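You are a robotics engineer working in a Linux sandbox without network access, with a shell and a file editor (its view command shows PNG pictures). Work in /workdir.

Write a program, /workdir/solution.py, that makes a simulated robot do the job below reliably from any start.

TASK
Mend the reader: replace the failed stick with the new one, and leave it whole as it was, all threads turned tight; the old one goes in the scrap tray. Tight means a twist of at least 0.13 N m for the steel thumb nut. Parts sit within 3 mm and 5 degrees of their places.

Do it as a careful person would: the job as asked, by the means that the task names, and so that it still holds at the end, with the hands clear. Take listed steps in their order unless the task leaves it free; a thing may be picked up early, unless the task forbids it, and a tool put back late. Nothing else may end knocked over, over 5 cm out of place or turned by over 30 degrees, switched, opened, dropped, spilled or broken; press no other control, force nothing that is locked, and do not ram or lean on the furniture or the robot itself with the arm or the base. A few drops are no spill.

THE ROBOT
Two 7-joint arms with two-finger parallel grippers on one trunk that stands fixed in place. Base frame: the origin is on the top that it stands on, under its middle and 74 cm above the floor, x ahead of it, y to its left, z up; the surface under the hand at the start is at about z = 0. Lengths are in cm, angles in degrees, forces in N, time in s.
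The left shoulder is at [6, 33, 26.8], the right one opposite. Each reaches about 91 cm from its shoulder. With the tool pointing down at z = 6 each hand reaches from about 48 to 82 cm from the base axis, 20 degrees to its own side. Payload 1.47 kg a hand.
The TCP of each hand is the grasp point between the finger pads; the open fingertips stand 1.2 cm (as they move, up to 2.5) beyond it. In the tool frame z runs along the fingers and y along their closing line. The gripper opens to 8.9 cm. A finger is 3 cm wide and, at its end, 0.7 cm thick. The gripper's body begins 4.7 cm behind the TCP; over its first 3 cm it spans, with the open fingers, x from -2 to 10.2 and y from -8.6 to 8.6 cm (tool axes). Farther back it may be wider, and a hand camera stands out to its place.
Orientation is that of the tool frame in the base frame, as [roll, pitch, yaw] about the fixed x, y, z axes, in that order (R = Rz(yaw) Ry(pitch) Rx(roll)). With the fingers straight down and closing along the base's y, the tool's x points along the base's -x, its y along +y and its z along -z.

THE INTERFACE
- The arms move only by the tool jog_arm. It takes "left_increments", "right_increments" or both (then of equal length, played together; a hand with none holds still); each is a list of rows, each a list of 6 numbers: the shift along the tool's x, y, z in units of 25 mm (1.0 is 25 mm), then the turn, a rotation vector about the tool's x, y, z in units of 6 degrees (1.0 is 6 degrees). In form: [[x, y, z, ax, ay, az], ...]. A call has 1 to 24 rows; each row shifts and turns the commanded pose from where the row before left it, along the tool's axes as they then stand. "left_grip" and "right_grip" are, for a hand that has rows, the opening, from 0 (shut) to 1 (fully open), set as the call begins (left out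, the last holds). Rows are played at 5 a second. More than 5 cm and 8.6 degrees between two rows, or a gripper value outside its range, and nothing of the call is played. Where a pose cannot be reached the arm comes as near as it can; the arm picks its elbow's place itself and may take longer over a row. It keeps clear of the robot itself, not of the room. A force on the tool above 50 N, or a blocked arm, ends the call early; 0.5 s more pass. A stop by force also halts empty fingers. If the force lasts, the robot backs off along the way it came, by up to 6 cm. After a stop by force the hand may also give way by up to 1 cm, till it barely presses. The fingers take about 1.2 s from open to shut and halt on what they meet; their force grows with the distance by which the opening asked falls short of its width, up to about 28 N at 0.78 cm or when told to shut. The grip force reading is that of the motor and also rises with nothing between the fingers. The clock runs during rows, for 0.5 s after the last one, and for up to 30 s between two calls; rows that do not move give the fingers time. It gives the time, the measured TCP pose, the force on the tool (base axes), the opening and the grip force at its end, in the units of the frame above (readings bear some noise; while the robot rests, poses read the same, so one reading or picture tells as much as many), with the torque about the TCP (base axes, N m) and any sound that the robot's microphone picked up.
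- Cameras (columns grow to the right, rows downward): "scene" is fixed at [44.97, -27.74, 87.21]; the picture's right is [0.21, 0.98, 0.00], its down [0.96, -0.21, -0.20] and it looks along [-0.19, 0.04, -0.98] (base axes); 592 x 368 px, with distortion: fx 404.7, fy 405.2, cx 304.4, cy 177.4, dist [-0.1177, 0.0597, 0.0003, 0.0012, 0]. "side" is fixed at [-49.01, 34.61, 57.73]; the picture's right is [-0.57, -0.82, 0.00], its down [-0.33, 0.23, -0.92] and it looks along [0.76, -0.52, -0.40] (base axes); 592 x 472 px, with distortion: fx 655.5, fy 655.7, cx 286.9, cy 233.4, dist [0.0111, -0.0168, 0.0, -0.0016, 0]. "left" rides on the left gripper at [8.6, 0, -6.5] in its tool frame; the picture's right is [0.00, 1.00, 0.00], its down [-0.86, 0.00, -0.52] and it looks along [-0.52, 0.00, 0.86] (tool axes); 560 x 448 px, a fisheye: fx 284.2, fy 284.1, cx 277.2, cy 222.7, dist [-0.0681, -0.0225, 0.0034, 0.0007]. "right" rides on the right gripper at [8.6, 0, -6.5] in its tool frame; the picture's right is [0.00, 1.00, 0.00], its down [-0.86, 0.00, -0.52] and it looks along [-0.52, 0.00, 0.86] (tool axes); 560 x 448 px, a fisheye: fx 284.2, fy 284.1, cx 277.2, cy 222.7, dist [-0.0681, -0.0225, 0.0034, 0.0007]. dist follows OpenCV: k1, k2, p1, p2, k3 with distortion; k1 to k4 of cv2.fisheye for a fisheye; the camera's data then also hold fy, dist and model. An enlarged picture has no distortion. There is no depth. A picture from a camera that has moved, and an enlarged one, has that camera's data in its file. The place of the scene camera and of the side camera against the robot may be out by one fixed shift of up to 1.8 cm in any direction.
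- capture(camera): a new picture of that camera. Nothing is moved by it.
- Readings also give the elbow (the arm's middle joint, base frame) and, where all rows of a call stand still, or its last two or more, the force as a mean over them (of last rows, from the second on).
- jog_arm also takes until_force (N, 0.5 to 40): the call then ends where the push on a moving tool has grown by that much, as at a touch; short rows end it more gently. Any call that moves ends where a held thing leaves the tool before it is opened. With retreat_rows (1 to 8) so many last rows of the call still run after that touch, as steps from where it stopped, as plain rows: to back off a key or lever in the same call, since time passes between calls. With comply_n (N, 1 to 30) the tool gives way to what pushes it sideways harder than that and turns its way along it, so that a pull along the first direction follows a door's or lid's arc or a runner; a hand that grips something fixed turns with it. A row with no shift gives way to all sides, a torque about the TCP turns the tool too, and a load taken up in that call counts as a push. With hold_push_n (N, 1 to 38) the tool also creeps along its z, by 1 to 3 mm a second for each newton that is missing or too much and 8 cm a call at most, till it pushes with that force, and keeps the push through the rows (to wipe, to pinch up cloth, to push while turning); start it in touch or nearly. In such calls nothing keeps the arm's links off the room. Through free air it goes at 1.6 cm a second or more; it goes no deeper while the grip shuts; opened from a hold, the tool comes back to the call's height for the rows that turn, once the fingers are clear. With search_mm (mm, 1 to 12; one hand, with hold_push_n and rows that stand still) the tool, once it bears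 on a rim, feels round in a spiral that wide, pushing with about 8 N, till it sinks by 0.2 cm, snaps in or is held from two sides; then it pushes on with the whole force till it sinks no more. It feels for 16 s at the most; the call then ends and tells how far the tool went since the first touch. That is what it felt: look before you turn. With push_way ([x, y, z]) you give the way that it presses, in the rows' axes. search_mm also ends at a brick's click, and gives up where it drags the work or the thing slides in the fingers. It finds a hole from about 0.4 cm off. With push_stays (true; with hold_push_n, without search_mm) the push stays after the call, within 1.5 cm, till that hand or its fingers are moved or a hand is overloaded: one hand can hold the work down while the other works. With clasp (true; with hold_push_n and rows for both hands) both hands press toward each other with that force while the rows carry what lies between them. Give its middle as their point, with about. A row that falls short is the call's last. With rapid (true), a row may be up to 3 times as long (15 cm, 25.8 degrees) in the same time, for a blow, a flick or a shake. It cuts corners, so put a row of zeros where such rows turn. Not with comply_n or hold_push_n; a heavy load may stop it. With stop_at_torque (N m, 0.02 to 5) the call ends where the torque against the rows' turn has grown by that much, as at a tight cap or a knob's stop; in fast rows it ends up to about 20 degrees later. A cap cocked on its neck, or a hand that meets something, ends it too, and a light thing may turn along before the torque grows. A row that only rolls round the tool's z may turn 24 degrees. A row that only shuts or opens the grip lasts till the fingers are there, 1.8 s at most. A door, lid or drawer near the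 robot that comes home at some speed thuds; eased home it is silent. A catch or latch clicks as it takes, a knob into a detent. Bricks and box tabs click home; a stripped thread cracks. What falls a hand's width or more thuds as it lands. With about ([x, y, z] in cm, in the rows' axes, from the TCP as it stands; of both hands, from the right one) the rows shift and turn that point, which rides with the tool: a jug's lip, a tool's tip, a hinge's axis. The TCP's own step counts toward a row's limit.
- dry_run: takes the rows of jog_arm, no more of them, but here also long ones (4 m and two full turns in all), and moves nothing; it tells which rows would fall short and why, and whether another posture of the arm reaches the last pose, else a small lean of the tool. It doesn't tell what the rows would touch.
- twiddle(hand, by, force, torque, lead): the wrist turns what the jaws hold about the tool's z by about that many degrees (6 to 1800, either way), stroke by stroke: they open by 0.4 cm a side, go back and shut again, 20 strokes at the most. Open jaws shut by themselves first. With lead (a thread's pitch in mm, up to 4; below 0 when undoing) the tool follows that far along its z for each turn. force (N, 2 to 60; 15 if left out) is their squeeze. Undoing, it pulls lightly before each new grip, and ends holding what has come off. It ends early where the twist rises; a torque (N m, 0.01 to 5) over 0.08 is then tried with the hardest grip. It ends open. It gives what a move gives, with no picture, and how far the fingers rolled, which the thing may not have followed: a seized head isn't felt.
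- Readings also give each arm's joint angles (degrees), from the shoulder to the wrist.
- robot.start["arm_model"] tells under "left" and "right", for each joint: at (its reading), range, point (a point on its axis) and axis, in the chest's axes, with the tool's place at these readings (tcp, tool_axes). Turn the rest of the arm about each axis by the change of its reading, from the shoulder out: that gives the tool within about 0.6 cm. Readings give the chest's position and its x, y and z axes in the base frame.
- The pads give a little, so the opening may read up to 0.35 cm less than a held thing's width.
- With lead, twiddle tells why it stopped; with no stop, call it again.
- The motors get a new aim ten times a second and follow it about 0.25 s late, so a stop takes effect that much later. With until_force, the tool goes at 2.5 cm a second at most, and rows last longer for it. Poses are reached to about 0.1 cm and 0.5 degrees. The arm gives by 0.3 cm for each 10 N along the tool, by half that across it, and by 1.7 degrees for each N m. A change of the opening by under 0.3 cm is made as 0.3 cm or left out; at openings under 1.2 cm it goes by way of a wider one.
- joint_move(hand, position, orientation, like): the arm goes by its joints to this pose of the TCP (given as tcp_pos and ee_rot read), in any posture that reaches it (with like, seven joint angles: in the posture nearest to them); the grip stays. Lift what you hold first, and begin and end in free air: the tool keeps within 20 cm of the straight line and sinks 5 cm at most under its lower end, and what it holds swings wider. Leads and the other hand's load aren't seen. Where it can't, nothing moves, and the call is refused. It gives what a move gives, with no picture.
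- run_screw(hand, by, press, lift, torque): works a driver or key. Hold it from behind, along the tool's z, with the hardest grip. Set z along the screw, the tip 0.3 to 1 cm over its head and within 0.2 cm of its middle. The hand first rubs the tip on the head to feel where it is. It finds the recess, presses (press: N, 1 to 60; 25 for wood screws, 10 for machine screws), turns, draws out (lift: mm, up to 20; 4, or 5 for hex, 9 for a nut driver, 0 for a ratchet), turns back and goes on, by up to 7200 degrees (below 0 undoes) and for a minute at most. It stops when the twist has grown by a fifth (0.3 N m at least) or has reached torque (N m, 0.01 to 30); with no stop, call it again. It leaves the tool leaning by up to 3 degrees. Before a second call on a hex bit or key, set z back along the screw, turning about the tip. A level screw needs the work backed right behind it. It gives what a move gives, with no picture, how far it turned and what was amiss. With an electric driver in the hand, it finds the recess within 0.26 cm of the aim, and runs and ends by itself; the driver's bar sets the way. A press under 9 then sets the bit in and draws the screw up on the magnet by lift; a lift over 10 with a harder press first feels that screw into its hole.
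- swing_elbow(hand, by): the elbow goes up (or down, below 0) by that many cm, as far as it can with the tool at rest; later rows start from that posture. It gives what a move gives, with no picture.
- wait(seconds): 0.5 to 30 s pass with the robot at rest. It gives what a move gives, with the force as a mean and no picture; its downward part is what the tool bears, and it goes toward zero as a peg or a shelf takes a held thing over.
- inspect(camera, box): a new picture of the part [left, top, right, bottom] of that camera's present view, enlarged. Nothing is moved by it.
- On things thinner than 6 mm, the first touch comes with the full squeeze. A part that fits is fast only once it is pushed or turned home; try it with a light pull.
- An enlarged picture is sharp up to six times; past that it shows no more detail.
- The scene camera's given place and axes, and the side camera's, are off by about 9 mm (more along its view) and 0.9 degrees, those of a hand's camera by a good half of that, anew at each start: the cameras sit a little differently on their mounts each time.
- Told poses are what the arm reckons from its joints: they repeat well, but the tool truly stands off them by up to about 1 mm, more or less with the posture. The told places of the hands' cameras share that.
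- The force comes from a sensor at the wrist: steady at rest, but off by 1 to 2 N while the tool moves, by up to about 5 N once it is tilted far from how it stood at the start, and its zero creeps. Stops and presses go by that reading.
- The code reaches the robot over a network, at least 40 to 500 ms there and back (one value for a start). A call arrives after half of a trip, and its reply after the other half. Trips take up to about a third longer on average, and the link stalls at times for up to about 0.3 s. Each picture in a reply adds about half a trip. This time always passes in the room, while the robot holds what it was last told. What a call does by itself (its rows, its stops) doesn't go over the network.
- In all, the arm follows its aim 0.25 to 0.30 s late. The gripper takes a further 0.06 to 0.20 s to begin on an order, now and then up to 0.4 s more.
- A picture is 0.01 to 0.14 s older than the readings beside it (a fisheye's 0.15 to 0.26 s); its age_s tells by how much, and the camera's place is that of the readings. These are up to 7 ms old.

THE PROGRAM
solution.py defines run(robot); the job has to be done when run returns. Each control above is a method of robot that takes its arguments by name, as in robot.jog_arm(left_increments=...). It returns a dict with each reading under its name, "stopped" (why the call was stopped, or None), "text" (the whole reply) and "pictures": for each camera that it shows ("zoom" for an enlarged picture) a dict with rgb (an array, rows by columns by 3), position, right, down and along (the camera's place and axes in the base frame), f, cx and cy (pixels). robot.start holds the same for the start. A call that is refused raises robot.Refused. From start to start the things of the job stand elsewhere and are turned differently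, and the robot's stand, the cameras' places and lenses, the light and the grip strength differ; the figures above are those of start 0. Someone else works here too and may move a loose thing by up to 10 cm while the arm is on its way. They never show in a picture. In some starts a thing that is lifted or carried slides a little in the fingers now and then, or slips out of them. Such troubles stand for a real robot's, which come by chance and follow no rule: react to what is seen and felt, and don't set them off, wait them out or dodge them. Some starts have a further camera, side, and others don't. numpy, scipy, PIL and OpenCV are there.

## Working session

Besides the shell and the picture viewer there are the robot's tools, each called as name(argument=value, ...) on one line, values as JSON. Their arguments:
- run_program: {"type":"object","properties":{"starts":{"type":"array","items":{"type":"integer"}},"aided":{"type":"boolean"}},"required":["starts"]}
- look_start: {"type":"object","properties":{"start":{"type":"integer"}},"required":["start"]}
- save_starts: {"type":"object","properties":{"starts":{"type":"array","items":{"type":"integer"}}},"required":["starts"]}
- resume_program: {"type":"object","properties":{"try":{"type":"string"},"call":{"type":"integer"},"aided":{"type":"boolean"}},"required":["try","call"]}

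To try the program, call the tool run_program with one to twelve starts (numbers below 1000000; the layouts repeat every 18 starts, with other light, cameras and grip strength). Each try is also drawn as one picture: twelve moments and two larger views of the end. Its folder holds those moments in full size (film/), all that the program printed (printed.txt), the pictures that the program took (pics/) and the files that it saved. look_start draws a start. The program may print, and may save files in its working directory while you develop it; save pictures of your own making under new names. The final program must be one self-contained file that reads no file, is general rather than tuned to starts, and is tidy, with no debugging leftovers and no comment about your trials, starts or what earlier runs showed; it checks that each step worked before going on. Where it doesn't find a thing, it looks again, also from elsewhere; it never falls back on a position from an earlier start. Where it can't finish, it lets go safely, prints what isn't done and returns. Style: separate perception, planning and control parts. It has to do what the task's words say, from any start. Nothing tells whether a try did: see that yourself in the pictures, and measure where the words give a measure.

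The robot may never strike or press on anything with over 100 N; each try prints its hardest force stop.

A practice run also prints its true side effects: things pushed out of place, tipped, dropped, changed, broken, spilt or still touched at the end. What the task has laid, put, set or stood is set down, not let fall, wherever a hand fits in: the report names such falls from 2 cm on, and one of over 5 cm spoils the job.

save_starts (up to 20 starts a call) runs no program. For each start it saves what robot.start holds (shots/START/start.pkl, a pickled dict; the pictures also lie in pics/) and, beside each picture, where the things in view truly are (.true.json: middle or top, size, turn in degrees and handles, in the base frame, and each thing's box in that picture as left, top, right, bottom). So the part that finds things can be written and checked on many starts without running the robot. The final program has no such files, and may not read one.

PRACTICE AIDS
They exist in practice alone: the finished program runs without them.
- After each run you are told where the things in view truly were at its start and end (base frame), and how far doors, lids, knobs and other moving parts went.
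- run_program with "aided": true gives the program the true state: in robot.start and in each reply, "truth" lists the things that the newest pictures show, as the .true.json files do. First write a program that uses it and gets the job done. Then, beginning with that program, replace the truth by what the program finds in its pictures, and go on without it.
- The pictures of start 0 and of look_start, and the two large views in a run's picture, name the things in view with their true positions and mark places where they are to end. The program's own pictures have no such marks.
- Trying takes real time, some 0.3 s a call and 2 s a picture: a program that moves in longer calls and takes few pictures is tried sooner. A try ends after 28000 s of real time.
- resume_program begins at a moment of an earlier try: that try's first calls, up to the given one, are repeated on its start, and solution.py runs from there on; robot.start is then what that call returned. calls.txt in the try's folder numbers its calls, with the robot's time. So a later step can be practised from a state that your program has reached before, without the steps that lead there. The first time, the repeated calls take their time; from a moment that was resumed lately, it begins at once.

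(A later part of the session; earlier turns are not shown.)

```bash
cd /workdir && ls && wc -l src/*.py && ls runs | tail -15
```

```text
dev
pics
probes
runs
shots
solution.py
src
src_v31
src_v33
src_v34
src_v37
src_v39
src_v49
src_v50
src_v51
src_v53
src_v54
src_v55
src_v56
start0
   176 src/00_head.py
   275 src/10_parts.py
   250 src/20_vision.py
   243 src/25_search.py
   139 src/27_world.py
    99 src/30_arms.py
   298 src/33_planner.py
   197 src/36_grasps.py
   277 src/40_arm.py
   234 src/43_scout.py
   309 src/46_handler.py
   416 src/50_job.py
  2913 total
055_start208
055_start209
055_start210
056_start211
056_start212
056_start214
056_start215
056_start217
056_start218
056_start219
056_start220
056_start221
056_start222
056_start224
056_start249
```

```bash
cd /workdir && cat src/50_job.py
```

```text
# ======================================================================================
# The job
# ======================================================================================

class Job(Handler):
    SWING = 23.5        # how far the jaws may roll to each side beside the hood
    TIGHT, JUST_TIGHT = 0.22, 0.17      # N m, the second for jaws that slip; the task asks for 0.13 at least
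    PLUG_HOLDS, STICK_HOLDS = (36, 38, 40), (25, 32, 36)    # how hard the reader is held down, from try to try

    def __init__(self, robot):
        super().__init__(robot)
        self.seats = dict(SEATS)

    def steps(self):
        first, second = NUTS
        return [("find the reader, the new stick and the tray", self.survey),
                ("take the first nut off", lambda: self.remove_nut(first)),
                ("take the second nut off", lambda: self.remove_nut(second)),
                ("take the hood off", lambda: self.transfer("hood")),
                ("take the heat sink off", lambda: self.transfer("heat sink")),
                ("look into the reader", self.look_inside),
                ("pull the plug", self.pull_plug),
                ("put the plug aside", lambda: self.transfer("plug")),
                ("draw the old stick from its socket", self.unseat_stick),
                ("put the old stick in the tray", self.scrap_stick),
                ("lay the new stick in", self.lay_stick),
                ("push the new stick home", self.seat_stick),
                ("push the plug in", self.fit_plug),
                ("put the heat sink on", lambda: self.fit_cover("heat sink")),
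                ("put the hood on", lambda: self.fit_cover("hood")),
                ("put the first nut on", lambda: self.fit_nut(first)),
                ("tighten the first nut", lambda: self.tighten(first)),
                ("put the second nut on", lambda: self.fit_nut(second)),
                ("tighten the second nut", lambda: self.tighten(second)),
                ("check the work", self.check)]

    def seat(self, name):
        return self.world.pose("reader") @ self.seats[name]

    # ---- finding things

    def survey(self):
        world = self.world
        for name in SEATS:
            if name != "new stick":
                world.put(name, SEATS[name], "reader")
        self.discover("reader")
        self.map_table()
        for hand in HANDS[::-1]:
            self.calibrate(self.use(hand))
        self.align_overhead()
        self.discover("tray")
        self.discover("new stick")
        self.map_table()

    def look_over(self, name):
        """Looks at a thing from straight above; gives the arm that did."""
        for _ in range(4):
            pose = self.world.pose(name)
            arm = self.hover_over(place_of(pose), 12, yaw_of(pose) + np.arange(0, 360, 45))
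            if self.locate(arm, name):
                return arm
        raise Failure(f"the {name} does not stay where it is seen")

    def look_inside(self):
        """Only the open reader shows at which end its socket is."""
        before = self.world.pose("reader")
        self.look_over("reader")
        if apart(before, self.world.pose("reader"))[1] > 90:
            for name in ("heat sink", "hood", *NUTS):
                self.seats[name] = turn(z=180) @ self.seats[name]

    # ---- nuts

    def grab_nut(self, nut, way):
        """Puts open jaws round a nut, rolled back for a stroke; gives the arm and that pose."""
        for _ in range(3):
            arm, grasp = self.reach_for(nut, swing=self.SWING)
            start = self.seat(nut) @ grasp @ turn(z=-way * self.SWING)
            if self.come_down(arm, start):
                return arm, start
            arm.rise(self.HOVER)
        raise Failure(f"the fingers can't get round the {nut}")

    def stroke(self, arm, way, firm, **options):
        """Shuts the jaws and rolls them through one stroke, a firm one slowly; way 1 tightens and -1 undoes."""
        rows, squeeze = (12, 1.0) if firm else (2, 0.4)
        roll = [0, 0, 0, 0, 0, way * 2 * self.SWING / rows]
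        stopped = arm.jog([STILL] + [roll] * rows, NUT_GRASP.width - squeeze, **options)
        if abs(arm.opening - NUT_GRASP.width) > 0.3:
            raise Failure("the nut is not between the fingers")
        return stopped

    def swing_back(self, arm, start):
        roll = np.clip(between(arm.aim, start)[5] / 2, -24, 24)
        arm.jog([STILL] + [[0, 0, 0, 0, 0, roll]] * 2, NUT_GRASP.width + 0.6)

    def loosen(self, arm, start):
        """Undoes a nut in firm strokes until one meets no more twist; tells whether that came about."""
        for _ in range(5):
            self.stroke(arm, -1, firm=True)
            self.swing_back(arm, start)
            stopped = self.stroke(arm, -1, firm=True, stop_at_torque=self.JUST_TIGHT)
            self.swing_back(arm, start)
            if not stopped:
                return True
        return False

    def unscrew(self, nut):
        arm, start = self.grab_nut(nut, -1)
        if not self.loosen(arm, start):
            raise Failure(f"the {nut} is too tight for the fingers")
        for count in range(3, 80):
            self.stroke(arm, -1, firm=False)
            if count >= 42 and count % 3 == 0 and self.light_pull(arm) < 1.6:
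                arm.grip(NUT_GRASP.opening)
                arm.rise(self.HOVER)
                self.world.put(nut, raised(self.seats[nut], THREAD_LENGTH), "reader")
                return
            self.swing_back(arm, start)
        raise Failure(f"the {nut} does not come off its thread")

    def remove_nut(self, nut):
        if self.world.parent(nut) == "reader":
            self.unscrew(nut)
        self.transfer(nut)

    @staticmethod
    def light_pull(arm):
        """Pulls lightly at what the jaws hold and lets it down again; gives the force that it withstood."""
        rest, lift = arm.force, arm.step_along(UP, 0.13)
        arm.jog([lift, lift, STILL, STILL])
        pull = rest[2] - arm.force[2]
        arm.jog([-lift, -lift])
        return pull

    def fit_nut(self, nut):
        self.transfer(nut, [Place("reader", raised(self.seats[nut], THREAD_LENGTH))], self.start_nut, self.SWING)

    def start_nut(self, arm, pose):
        """Lowers a nut onto its thread.  One that is upside down, which doesn't show, sinks past the thread's start."""
        if not self.thread_on(arm, pose, STUD_TOP - pose[2, 3]):
            return False
        arm.feel(raised(arm.aim, -self.height_over(arm, pose) - THREAD_LENGTH), 5, 0.1)
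        if self.height_over(arm, pose) < -0.27:
            self.turn_over(arm.load)
            self.fallen[arm.load] = []
            return False
        return self.height_over(arm, pose) < 0.18

    def run_down(self, arm, start):
        """Turns a nut until two strokes in a row have ended at the full twist; tells whether they did."""
        stops = 0
        for count in range(70):
            twist = self.TIGHT if count < 56 else self.JUST_TIGHT
            stopped = self.stroke(arm, 1, firm=stops > 0 or not 0 < count < 40, stop_at_torque=twist)
            stops = stops + 1 if stopped and "torque" in stopped else 0
            if stops == 2:      # a stop swings the hand back a little, so a short roll forward comes last
                arm.jog([[0, 0, 0, 0, 0, min(6, 2 * self.SWING - between(start, arm.aim)[5])], STILL])
                return True
            self.swing_back(arm, start)
        return False

    def tighten(self, nut):
        for _ in range(2):
            arm, start = self.grab_nut(nut, 1)
            tight = self.run_down(arm, start)
            arm.grip(NUT_GRASP.opening)
            arm.rise(self.HOVER)
            self.world.put(nut, self.seats[nut], "reader")
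            self.locate(arm, nut, self.seat(nut))
            seen = self.refit(arm, nut, (0.5, 0.5, 0, 0, 0, 0))
            if tight and seen and near(nut, self.seat(nut), self.world.pose(nut), 0.25, 4):
                return
        raise Failure(f"the {nut} does not come tight on the hood")

    # ---- covers

    def fit_cover(self, name):
        place = Place("reader", self.seats[name])
        self.transfer(name, [place], functools.partial(self.slide_on, depth=STUD_TOP - place.offset[2, 3]))

    # ---- work with two hands

    def take_places(self, holds, works):
        """Brings one hand near a hold on the reader and the other near its work on it.

        Gives the holding arm, its tool pose, the working arm and its pose in the reader's frame.
        """
        world = self.world
        for _ in range(4):
            hand, *chosen = self.planner.choose_pair(*[[(world.pose("reader") @ pose, *rest) for pose, *rest in options]
                                                       for options in (holds, works)])
            holder, worker = self.use(hand), self.arms[other_hand(hand)]
            hold, work = holds[chosen[0]], works[chosen[1]]
            if self.stand_by(holder, *hold[:2]):
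                tool = world.pose("reader") @ hold[0]
                if self.stand_by(worker, *work[:2]):
                    return holder, tool, worker, work[0]
            self.stand_back(holder, worker)
        raise Failure("the hands do not get to their places at the reader")

    def stand_by(self, arm, pose, opening):
        tool = self.world.pose("reader") @ pose
        arm.grip(opening)
        return self.travel(arm, tool @ shift(z=-5.5), tool) and self.locate(arm, "reader")

    def stand_back(self, holder, worker):
        """Draws the free hands back along their fingers, and sends the holding one away."""
        for arm in (worker, holder):
            if not arm.at_rest and not arm.load:
                arm.move(arm.pose @ shift(z=-8), pace=1.5)
        self.rest(holder)

    def join_in(self, worker, work, grasp):
        """Grips with the second hand once the first has its hold; tells whether that went well."""
        if not self.locate(worker, "reader", self.world.pose("reader") @ work):
            return False
        tool = self.world.pose("reader") @ work
        return self.come_down(worker, tool, -tool[:3, 2]) and self.close_on(worker, grasp)

    @staticmethod
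    def press_down(arm, tool, force, until_click=False):
        """Leans shut fingers on the reader until they bear this force."""
        if arm.feel(raised(tool, 0.7), 6, 0.5):
            return False
        arm.zero_force()
        arm.feel(raised(tool, -0.4), 4, 0.15)
        return arm.is_at(tool, 0.4) and arm.bear(force, until_click)

    def draw_plug(self, arm, limit):
        """Pulls at the gripped plug until it is free, for a click may also be the stick's, and lifts it out."""
        tool = arm.pose
        for _ in range(3):
            if not arm.urge(UP, limit, 1.2):
                break
            if arm.push[2] > -3.5:
                arm.feel(raised(tool, 1.6), 8, 0.2)
                break
        is_out = arm.push[2] > -3.5 and abs(arm.opening - GRASPS["plug"].width) < 0.25
        arm.ease()
        if is_out:
            self.attach(arm, "plug", tool)

    def pull_plug(self):
        grasp = GRASPS["plug"]
        for force in self.PLUG_HOLDS:
            if self.world.parent("plug") != "reader":
                return
            holder, hold, worker, work = self.take_places(stick_presses(), plug_grasps())
            to_socket = self.world.pose("reader")[:3, 0]    # a press away from it would unseat the stick
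            if self.press_down(holder, hold, force * UP - 3 * to_socket) and self.join_in(worker, work, grasp):
                self.draw_plug(worker, 0.6 * force + 5)
            holder.ease()
            is_lost = worker.opening < grasp.width - 0.25
            if not worker.load:
                worker.grip(grasp.opening)
            self.stand_back(holder, worker)
            if is_lost:
                self.confirm(worker, "plug")
        if self.world.parent("plug") == "reader":
            raise Failure("the plug does not come out")

    def fit_plug(self):
        """Stands the plug in its hole and presses it home; without a click it has to withstand a light pull."""
        places = [Place("reader", raised(SEATS["plug"], PLUG_PROUD) @ turn(z=yaw), abs(yaw) / 40)
                  for yaw in (0, -12, 12)]
        for _ in range(3):
            self.transfer("plug", places, functools.partial(self.slide_on, depth=PIN_LENGTH - PLUG_PROUD))
            if self.press_plug() or self.plug_holds():
                return self.world.put("plug", SEATS["plug"], "reader")
        raise Failure("the plug does not go home")

    def press_plug(self):
        """Presses on the plug with shut fingers; tells whether it clicked."""
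        poses, _, costs = map(np.array, zip(*plug_presses()))
        for _ in range(4):
            hand, index = self.planner.choose_visit(self.world.pose("reader") @ poses, extra=costs)
            arm = self.use(hand)
            if self.stand_by(arm, poses[index], 0.0):
                self.press_down(arm, self.world.pose("reader") @ poses[index], 39 * UP, until_click=True)
                clicked = bool(arm.heard)
                arm.ease()
                arm.rise(self.HOVER)
                return clicked
        return False

    def plug_holds(self):
        arm, grasp = self.reach_for("plug")
        holds = (self.come_down(arm, self.world.pose("plug") @ grasp) and self.close_on(arm, GRASPS["plug"])
                 and self.light_pull(arm) > 2.5)
        arm.grip(GRASPS["plug"].opening)
        arm.rise(self.HOVER)
        return holds

    def slide_stick(self, name, way, travel, force):
        """Pushes (way 1) or pulls (-1) the stick in the bay while the other hand holds the reader down."""
        works = [(self.world.offset(name) @ shift(-0.1) @ pose, STICK_GRASP.opening, cost)
                 for pose, cost in grasps_of(name)]
        holder, hold, worker, work = self.take_places(plate_presses(), works)
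        if self.press_down(holder, hold, force * UP) and self.join_in(worker, work, STICK_GRASP):
            tool, along = worker.pose, way * self.world.pose("reader")[:3, 0]
            if way > 0:
                worker.bear(4 * UP)
            if worker.urge(along, force + 3, travel) and way < 0:
                worker.ease()
                worker.feel(shift(*travel * along) @ tool, 4, 0.1)
            worker.ease()
        worker.grip(STICK_GRASP.opening)
        holder.ease()
        self.stand_back(holder, worker)
        self.measure_stick(worker, name)

    def measure_stick(self, arm, name):
        """Looks how far the stick lies behind its seat, if need be also from other sides."""
        self.world.put(name, self.seats[name] @ shift(-STICK_TRAVEL / 2), "reader")
        for height in (None, 12, 17):
            if height:
                arm = self.hover_over(place_of(self.seat(name)), height, yaw_of(arm.pose) + np.arange(60, 301, 40))
            self.locate(arm, "reader")
            if self.refit(arm, name, (0.7, 0.15, 0, 0, 0, 1.5)):
                self.locate(arm, "reader")
                return
        raise Failure(f"the {name} is not in the bay")

    def stick_gap(self, name):
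        return self.seats[name][0, 3] - self.world.offset(name)[0, 3]

    def unseat_stick(self):
        self.measure_stick(self.look_over("reader"), "old stick")
        for force in self.STICK_HOLDS:
            self.slide_stick("old stick", -1, max(STICK_TRAVEL - self.stick_gap("old stick"), 0.1), force)
            if self.stick_gap("old stick") > STICK_TRAVEL - 0.14:
                return
        raise Failure("the old stick does not leave its socket")

    def seat_stick(self):
        for force in self.STICK_HOLDS:
            self.slide_stick("new stick", 1, self.stick_gap("new stick") + 0.6, force)
            if self.stick_gap("new stick") < 0.12:
                self.world.put("new stick", self.seats["new stick"], "reader")
                return
        raise Failure("the new stick does not go home")

    # ---- sticks

    def scrap_stick(self):
        places = [Place("tray", flat(x, 0, TRAY_FLOOR, yaw) @ shift(0.28), abs(x) / 2)
                  for x in (0, -1.2, 1.2) for yaw in (0, 180)]
        self.transfer("old stick", places, self.set_down)

    def lay_stick(self):
        place = Place("reader", SEATS["new stick"] @ shift(-STICK_TRAVEL - 0.04))
        self.transfer("new stick", [place], functools.partial(self.slide_on, depth=0.45))

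    # ---- the end

    def check(self):
        """A last look at the whole reader; then the hands go away."""
        self.look_over("reader")
        self.clear_view()

    def back_off(self):
        """Takes the strain off the hands and draws them back from their work."""
        for arm in self.arms.values():
            with contextlib.suppress(Failure):
                if not arm.at_rest:
                    arm.ease()
                    if not arm.load and arm.asked_opening < arm.opening - 0.2:
                        arm.grip(arm.opening + 1.1)
        for arm in self.arms.values():
            with contextlib.suppress(Failure):
                if arm.pose[2, 3] < 12:
                    arm.feel(raised(arm.pose, 3) if arm.load else arm.pose @ shift(z=-8), 8, 0.5)

    def attempt(self, step):
        """Does a step, and begins it anew if it fails; the third failure is final."""
        for arm in self.arms.values():
            arm.dead_ends.clear()
        for _ in range(2):
            try:
                return step()
            except Failure as trouble:
                print(f"Trouble: {trouble}; beginning the step again.")
                self.back_off()
        return step()

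    def let_go(self):
        """Sets down what is still held, if need be where the hand is, and takes the hands away."""
        self.back_off()
        for arm in self.arms.values():
            with contextlib.suppress(Failure):
                if arm.load:
                    self.transfer(arm.load)
            with contextlib.suppress(Failure):
                if arm.load:
                    arm.feel(raised(arm.pose, -arm.pose[2, 3]), 4, 0.4)
                    self.release(arm, Place(None, self.world.pose(arm.load)))
        with contextlib.suppress(Failure):
            self.clear_view()


def run(robot):
    job = Job(robot)
    steps = job.steps()
    for index, (label, step) in enumerate(steps):
        try:
            job.attempt(step)
        except Exception as trouble:    # whatever it is, the hands must let go safely
            print(f"Could not {label}: {trouble}.")
            job.let_go()
            print("Not done: " + "; ".join(label for label, _ in steps[index:]) + ".")
            return
    print("The reader is mended.")
```

```bash
cd /workdir && cat src/00_head.py && cat src/40_arm.py
```

```text
"""Mends the reader: takes it apart, swaps the stick and builds it up again.

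Lengths are in cm, angles in degrees, forces in N.  Poses are 4 x 4 matrices in the
robot's base frame.  The file has five parts: geometry, part models, perception,
planning and control; the job itself is at the end.
"""
import collections
import contextlib
import copy
import functools
import itertools

import cv2
import numpy as np
from scipy.spatial.transform import Rotation

HANDS = ("left", "right")


class Failure(Exception):
    """A step did not work."""


class Unreachable(Failure):
    """No hand gets to a pose."""


class Dropped(Failure):
    """A part has left the fingers, or the place where it was put."""


def other_hand(hand):
    return HANDS[hand == "left"]


# ======================================================================================
# Geometry
# ======================================================================================

def shift(x=0.0, y=0.0, z=0.0):
    pose = np.eye(4)
    pose[:3, 3] = x, y, z
    return pose


def turn(x=0.0, y=0.0, z=0.0):
    """The pose of a rotation vector given in degrees."""
    pose = np.eye(4)
    pose[:3, :3] = Rotation.from_rotvec(np.radians([x, y, z])).as_matrix()
    return pose


def flat(x, y, z, yaw):
    return shift(x, y, z) @ turn(z=yaw)


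def nudge(pose, step):
    """The pose moved by [x, y, z, ax, ay, az] along and about its own axes."""
    return pose @ shift(*step[:3]) @ turn(*step[3:])


def inverse(pose):
    back = np.eye(4)
    back[:3, :3] = pose[:3, :3].T
    back[:3, 3] = -pose[:3, :3].T @ pose[:3, 3]
    return back


def between(start, end):
    """The step that nudges one pose into another."""
    change = inverse(start) @ end
    return np.r_[change[:3, 3], np.degrees(Rotation.from_matrix(change[:3, :3]).as_rotvec())]


def apart(first, second):
    """Distance and angle between two poses."""
    step = between(first, second)
    return np.linalg.norm(step[:3]), np.linalg.norm(step[3:])


def carry(pose, points):
    return np.asarray(points, float) @ pose[:3, :3].T + pose[:3, 3]


def place_of(pose):
    return pose[:3, 3].copy()


def yaw_of(pose):
    return np.degrees(np.arctan2(pose[1, 0], pose[0, 0]))


def lean_of(pose):
    """Angle between the pose's z and the vertical."""
    return np.degrees(np.arccos(np.clip(pose[2, 2], -1, 1)))


def levelled(pose):
    """The pose set upright on the table."""
    return flat(*place_of(pose)[:2], 0, yaw_of(pose))


def raised(pose, height):
    return shift(z=height) @ pose


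def wrap(angle):
    return (angle + 180) % 360 - 180


def unit(vectors):
    return vectors / np.maximum(np.linalg.norm(vectors, axis=-1, keepdims=True), 1e-9)


def pointing_down(azimuth, tilt=0.0):
    """A tool with its camera toward the azimuth; tilt > 0 leans the wrist to that side."""
    return turn(z=azimuth) @ turn(y=tilt) @ turn(x=180)


def rectangle(x0, x1, half):
    return np.array([[x0, -half], [x1, -half], [x1, half], [x0, half]], float)


def polygon(x, y, radius, sides=16, phase=0.0):
    angles = np.radians(phase) + np.arange(sides) * 2 * np.pi / sides
    return np.c_[x + radius * np.cos(angles), y + radius * np.sin(angles)]


class Solid:
    """A convex body, as the half spaces normal . point <= offset."""

    def __init__(self, normals, offsets):
        self.normals, self.offsets = normals, offsets

    @classmethod
    def prism(cls, outline, bottom, top):
        sides = np.roll(outline, -1, 0) - outline
        normals = unit(np.c_[sides[:, 1], -sides[:, 0], np.zeros(len(sides))])
        offsets = (normals[:, :2] * outline).sum(1)
        return cls(np.vstack([normals, [0, 0, 1], [0, 0, -1]]), np.r_[offsets, top, -bottom])

    @classmethod
    def box(cls, x, y, z):
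        return cls(np.vstack([np.eye(3), -np.eye(3)]),
                   np.array([x[1], y[1], z[1], -x[0], -y[0], -z[0]], float))

    def moved(self, pose):
        normals = self.normals @ pose[:3, :3].T
        return Solid(normals, self.offsets + normals @ pose[:3, 3])

    def grown(self, margin):
        return Solid(self.normals, self.offsets + margin)

    def distance(self, points):
        """A lower bound of each point's distance; below 0 inside."""
        return (points @ self.normals.T - self.offsets).max(-1)

    def hides(self, points, eye):
        """Whether the body lies between each point and the eye."""
        near = points @ self.normals.T - self.offsets + 0.004
        far = self.normals @ eye - self.offsets + 0.004
        slope = far - near
        crossing = -near / np.where(np.abs(slope) < 1e-9, 1e-9, slope)
        enters = np.where(slope < 0, crossing, 0).max(1)
        leaves = np.where(slope >= 0, crossing, 1).min(1)
        return np.maximum(enters, 0) < np.minimum(leaves, 1)


class Ball:
    def __init__(self, middle, radius):
        self.middle, self.radius = middle, radius

    def hides(self, points, eye):
        """Whether the ball lies on the line from each point to the eye."""
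        toward = self.middle - eye
        return unit(points - eye) @ toward > np.sqrt(max(toward @ toward - self.radius ** 2, 0))


# ======================================================================================
# Control
# ======================================================================================

STILL, UP = np.zeros(6), np.array([0.0, 0.0, 1.0])


class Arm:
    """One arm with its gripper and camera.

    pose is where the tool is read to be.  aim is where it was told to be, which is what rows start from;
    the two differ by the arm's give while it is strained by a push or pull.
    """

    ROW_UNITS, FULL_OPENING = np.array([2.5, 2.5, 2.5, 6, 6, 6]), 8.9
    GIVE = 0.045    # cm for each N

    def __init__(self, robot, name, world, arms):
        self.robot, self.name, self.world, self.arms = robot, name, world, arms
        self.chain = Chain(robot.start["arm_model"][name], robot.start["chest position"])
        self.camera = Camera(robot, name, doubt=3.0)
        self.at_rest = self.strained = self.bumped = False
        self.asked_opening = self.FULL_OPENING
        self.dead_ends = []     # tool poses that it failed to get to
        self.read(robot.start)
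        self.aim, self.free_force = self.pose, self.force
        self.mount = inverse(self.pose) @ self.camera.first.pose

    def read(self, reply):
        self.pose = shift(*reply[f"{self.name}_tcp_pos"])
        self.pose[:3, :3] = Rotation.from_euler("xyz", reply[f"{self.name}_ee_rot"], degrees=True).as_matrix()
        self.joints = np.array(reply[f"{self.name}_joint angles"])
        self.force, self.torque = np.array(reply[f"{self.name}_force"]), np.array(reply[f"{self.name}_wrist_torque"])
        self.opening = reply[f"{self.name}_grip_width"]
        self.heard = reply.get("heard")
        self.world.put(self.name, self.pose)

    @property
    def load(self):
        """The name of the part in the fingers, if any."""
        return next(iter(self.world.riders(self.name)), None)

    def call(self, control, **arguments):
        try:
            reply = getattr(self.robot, control)(**arguments)
        except self.robot.Refused as refusal:
            raise Failure(f"the robot refused a move ({refusal})") from refusal
        for arm in self.arms.values():
            arm.read(reply)
            if reply["stopped"] and arm.strained:       # a stop gives both arms a new aim
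                arm.aim = shift(*-self.GIVE * arm.push) @ arm.pose
        return reply["stopped"]

    def jog(self, steps, opening=None, **options):
        """Plays steps along the tool's axes; gives the reason if they were cut short."""
        options[f"{self.name}_increments"] = (np.array(steps) / self.ROW_UNITS).tolist()
        if opening is not None:
            self.asked_opening = opening
            options[f"{self.name}_grip"] = float(np.clip(opening / self.FULL_OPENING, 0, 1))
        stopped = self.call("jog_arm", **options)
        self.track(functools.reduce(nudge, steps, self.aim), stopped)
        return stopped

    def track(self, aim, stopped):
        """Notes the aim after a move.  The tool stands a little off it by chance, so readings count in part."""
        if self.strained:
            self.aim = self.aim if stopped else aim
        elif not stopped and self.is_at(aim, 0.16, 0.8):
            self.aim = nudge(aim, 0.3 * between(aim, self.pose))
        else:
            self.aim = self.pose
        self.feel_load(stopped)

    def feel_load(self, stopped):
        """Raises Dropped if the fingers have closed where the load was."""
        name = self.load
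        if name and stopped:
            self.call("wait", seconds=0.6)
        if name and abs(self.opening - GRASPS[name].width) > 0.4:
            self.world.put(name, levelled(self.world.pose(name)))
            self.strained = False
            self.grip(GRASPS[name].opening)
            raise Dropped(f"the {name} slipped out of the fingers")

    def grip(self, opening):
        self.jog([STILL], opening)

    def glide(self, poses, pace=3.5, opening=None, **options):
        """Goes straight through the poses at so many cm a row; a pose given twice is a short halt."""
        steps, here = [], self.aim
        for pose in poses:
            distance, angle = apart(here, pose)
            count = int(max(distance / pace, angle / 7.5)) + 1
            way, rotation = (place_of(pose) - place_of(here)) / count, between(here, pose)[3:] / count
            for _ in range(count):
                steps.append(np.r_[way @ here[:3, :3], rotation])
                here = nudge(here, steps[-1])
        steps.append(STILL)
        for first in range(0, len(steps), 24):
            goal = functools.reduce(nudge, steps[first:first + 24], self.aim)
            stopped = self.jog(steps[first:first + 24], opening, **options)
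            if stopped or not self.is_at(goal, 1.5, 5):
                return stopped
        return None

    def is_at(self, pose, distance=0.6, angle=2.5):
        return bool(np.all(np.less(apart(self.pose, pose), (distance, angle))))

    def move(self, *poses, pace=3.5):
        """Goes through free air."""
        stopped = self.glide(poses, pace)
        if stopped:
            raise Failure(f"the {self.name} arm was stopped ({stopped})")
        if not self.is_at(poses[-1], 1.5, 5):
            self.dead_ends.append(poses[-1])
            raise Unreachable(f"the {self.name} arm falls short")

    def settle(self, pose):
        """Goes to a nearby pose and makes up for the small errors of the move."""
        for _ in range(3):
            if np.any(np.greater(apart(self.aim, pose), (0.035, 0.25))):
                self.move(pose, pace=1.5)

    def feel(self, pose, force, pace):
        """Goes toward a pose until it touches something; tells whether it did."""
        touched = self.glide([pose], pace, until_force=force) is not None
        if not touched and not self.is_at(pose, 0.25 + self.GIVE * force):
            self.dead_ends.append(pose)
        return touched

    def rise(self, height, pace=1.5):
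        self.move(raised(self.aim, height), pace=pace)

    @property
    def is_aloft(self):
        return self.pose[2, 3] > Planner.SAFE_HEIGHT - 2

    def jump(self, pose, posture):
        """Goes by the joints, which can change the arm's posture; tells whether the robot found a way."""
        if not self.is_aloft:   # such a move swings wide
            return False
        angles = Rotation.from_matrix(pose[:3, :3]).as_euler("xyz", degrees=True)
        try:
            stopped = self.call("joint_move", hand=self.name, position=place_of(pose).tolist(),
                                orientation=angles.tolist(), like=np.asarray(posture).tolist())
        except Failure:
            return False
        self.track(pose, stopped)
        return not stopped

    def step_along(self, way, length):
        return np.r_[length * way @ self.pose[:3, :3], 0, 0, 0]

    @property
    def push(self):
        """The force on the tool, less what was read when it was last known to be free."""
        return self.force - self.free_force

    def zero_force(self):
        self.free_force = self.force

    def urge(self, way, limit, travel):
        """Pushes or pulls bit by bit and gives way sideways; true once it clicks or has come so far with ease."""
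        start, bearing, self.strained = place_of(self.pose), self.push, True
        for _ in range(30):
            sideways = np.cross(way, np.cross(self.push - bearing, way))
            stopped = self.jog([self.step_along(way + sideways / 6, 0.07)] * 2 + [STILL])
            resistance = -self.push @ way
            if self.heard:
                return True
            if stopped or resistance > limit or (place_of(self.pose) - start) @ way > travel:
                return not stopped and resistance < 4
        return False

    def bear(self, force, until_click=False):
        """Leans on what it touches; true once the tool bears this force, or at a click that is awaited."""
        start, self.strained = place_of(self.pose), True
        for _ in range(16):
            surplus = self.push - force
            if np.linalg.norm(surplus) < 2.5 or (until_click and self.heard):
                return True
            step = self.step_along(unit(surplus), min(0.013 * np.linalg.norm(surplus), 0.14))
            if self.jog([step, step, STILL]) or np.linalg.norm(place_of(self.pose) - start) > 0.8:
                break
        return False

    def ease(self):
        """Takes the strain off the tool without moving it."""
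        self.glide([self.pose], 0.3)
        self.strained = False

    def wiggle(self):
        """Circles on what it touches, pressing lightly, so that a part finds its hole."""
        pressed, self.strained = raised(self.aim, -0.2), True
        rings = np.vstack([polygon(0, 0, radius, 8) for radius in (0.15, 0.26)])
        self.glide([pressed] + [shift(x, y) @ pressed for x, y in rings] + [pressed])
        self.ease()


class Mover:
    """Brings the hands from place to place."""

    def __init__(self, robot):
        self.world, self.floor = World(), Floor()
        self.arms = {}
        self.arms.update({hand: Arm(robot, hand, self.world, self.arms) for hand in HANDS})
        self.planner = Planner(self.arms, self.world, self.floor)

    def travel(self, arm, goal, then=None, swing=0.0):
        """Goes over all things to the goal, in a posture from which `then` can follow; true if it got there."""
        then = goal if then is None else then
        arm.at_rest = False
        for attempt in range(3):
            path, cost = self.planner.route(arm.name, goal, then, swing)
            station, posture, least = self.planner.approach(arm.name, then, swing)
            awkward = cost > least + self.planner.JUMP * (2 if arm.load else 1)
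            if attempt or awkward or self.planner.misfolded(arm.name, arm.joints):
                self.regroup(arm, station, posture)
                path, _ = self.planner.route(arm.name, goal, then, swing)
            if self.follow(arm, path):
                return True
            if arm.bumped:
                break
        arm.dead_ends.append(then)
        return False

    @staticmethod
    def follow(arm, path):
        arm.bumped = not arm.is_at(path[-1], 0.15, 0.6) and bool(arm.glide(path, 2.2 if arm.load else 3.5))
        if arm.bumped:
            arm.dead_ends.append(arm.pose)
        return not arm.bumped and arm.is_at(path[-1])

    def climb(self, arm):
        """Goes up over all things, whichever way is easiest; tells whether it got there."""
        for _ in range(4):
            station = self.planner.station(arm.name, arm.pose)
            goals = [station, lifted(arm.pose, station[2, 3])] + [station @ turn(z=roll) for roll in (-45, 45, -90, 90)]
            routes = [self.planner.route(arm.name, goal, goal) for goal in goals]
            path, _ = routes[np.argmin([cost + 0.4 * k for k, (_, cost) in enumerate(routes)])]
            if self.follow(arm, path) or arm.is_aloft:
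                return True
            arm.dead_ends.append(path[-1])
        return False

    def regroup(self, arm, station, posture):
        """Goes up, and by the joints to a posture high over the table."""
        if self.climb(arm) and not arm.jump(station, posture):
            arm.jump(*self.planner.approach(arm.name, arm.pose)[:2])
            if not arm.jump(station, posture):
                self.follow(arm, self.planner.route(arm.name, station, station)[0])
                arm.jump(station, posture)

    def rest(self, arm):
        if not arm.at_rest and not self.travel(arm, self.planner.rest_pose(arm.name)):
            raise Failure(f"the {arm.name} arm finds no way back")
        arm.at_rest = True

    def clear_view(self):
        for arm in self.arms.values():
            self.rest(arm)

    def use(self, hand):
        """Gets the other arm out of the way."""
        self.rest(self.arms[other_hand(hand)])
        return self.arms[hand]

    def hover_over(self, place, height, azimuths=range(0, 360, 45)):
        """Brings an empty hand over a place, its camera toward one of the azimuths; gives its arm."""
        tools = [shift(*place[:2], height) @ pointing_down(azimuth) for azimuth in azimuths]
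        for _ in range(3):
            hand, index = self.planner.choose_visit(tools, [hand for hand in HANDS if not self.arms[hand].load])
            if self.travel(self.use(hand), self.planner.cleared(hand, tools[index])):
                return self.arms[hand]
        raise Unreachable("no hand finds a way there")
```

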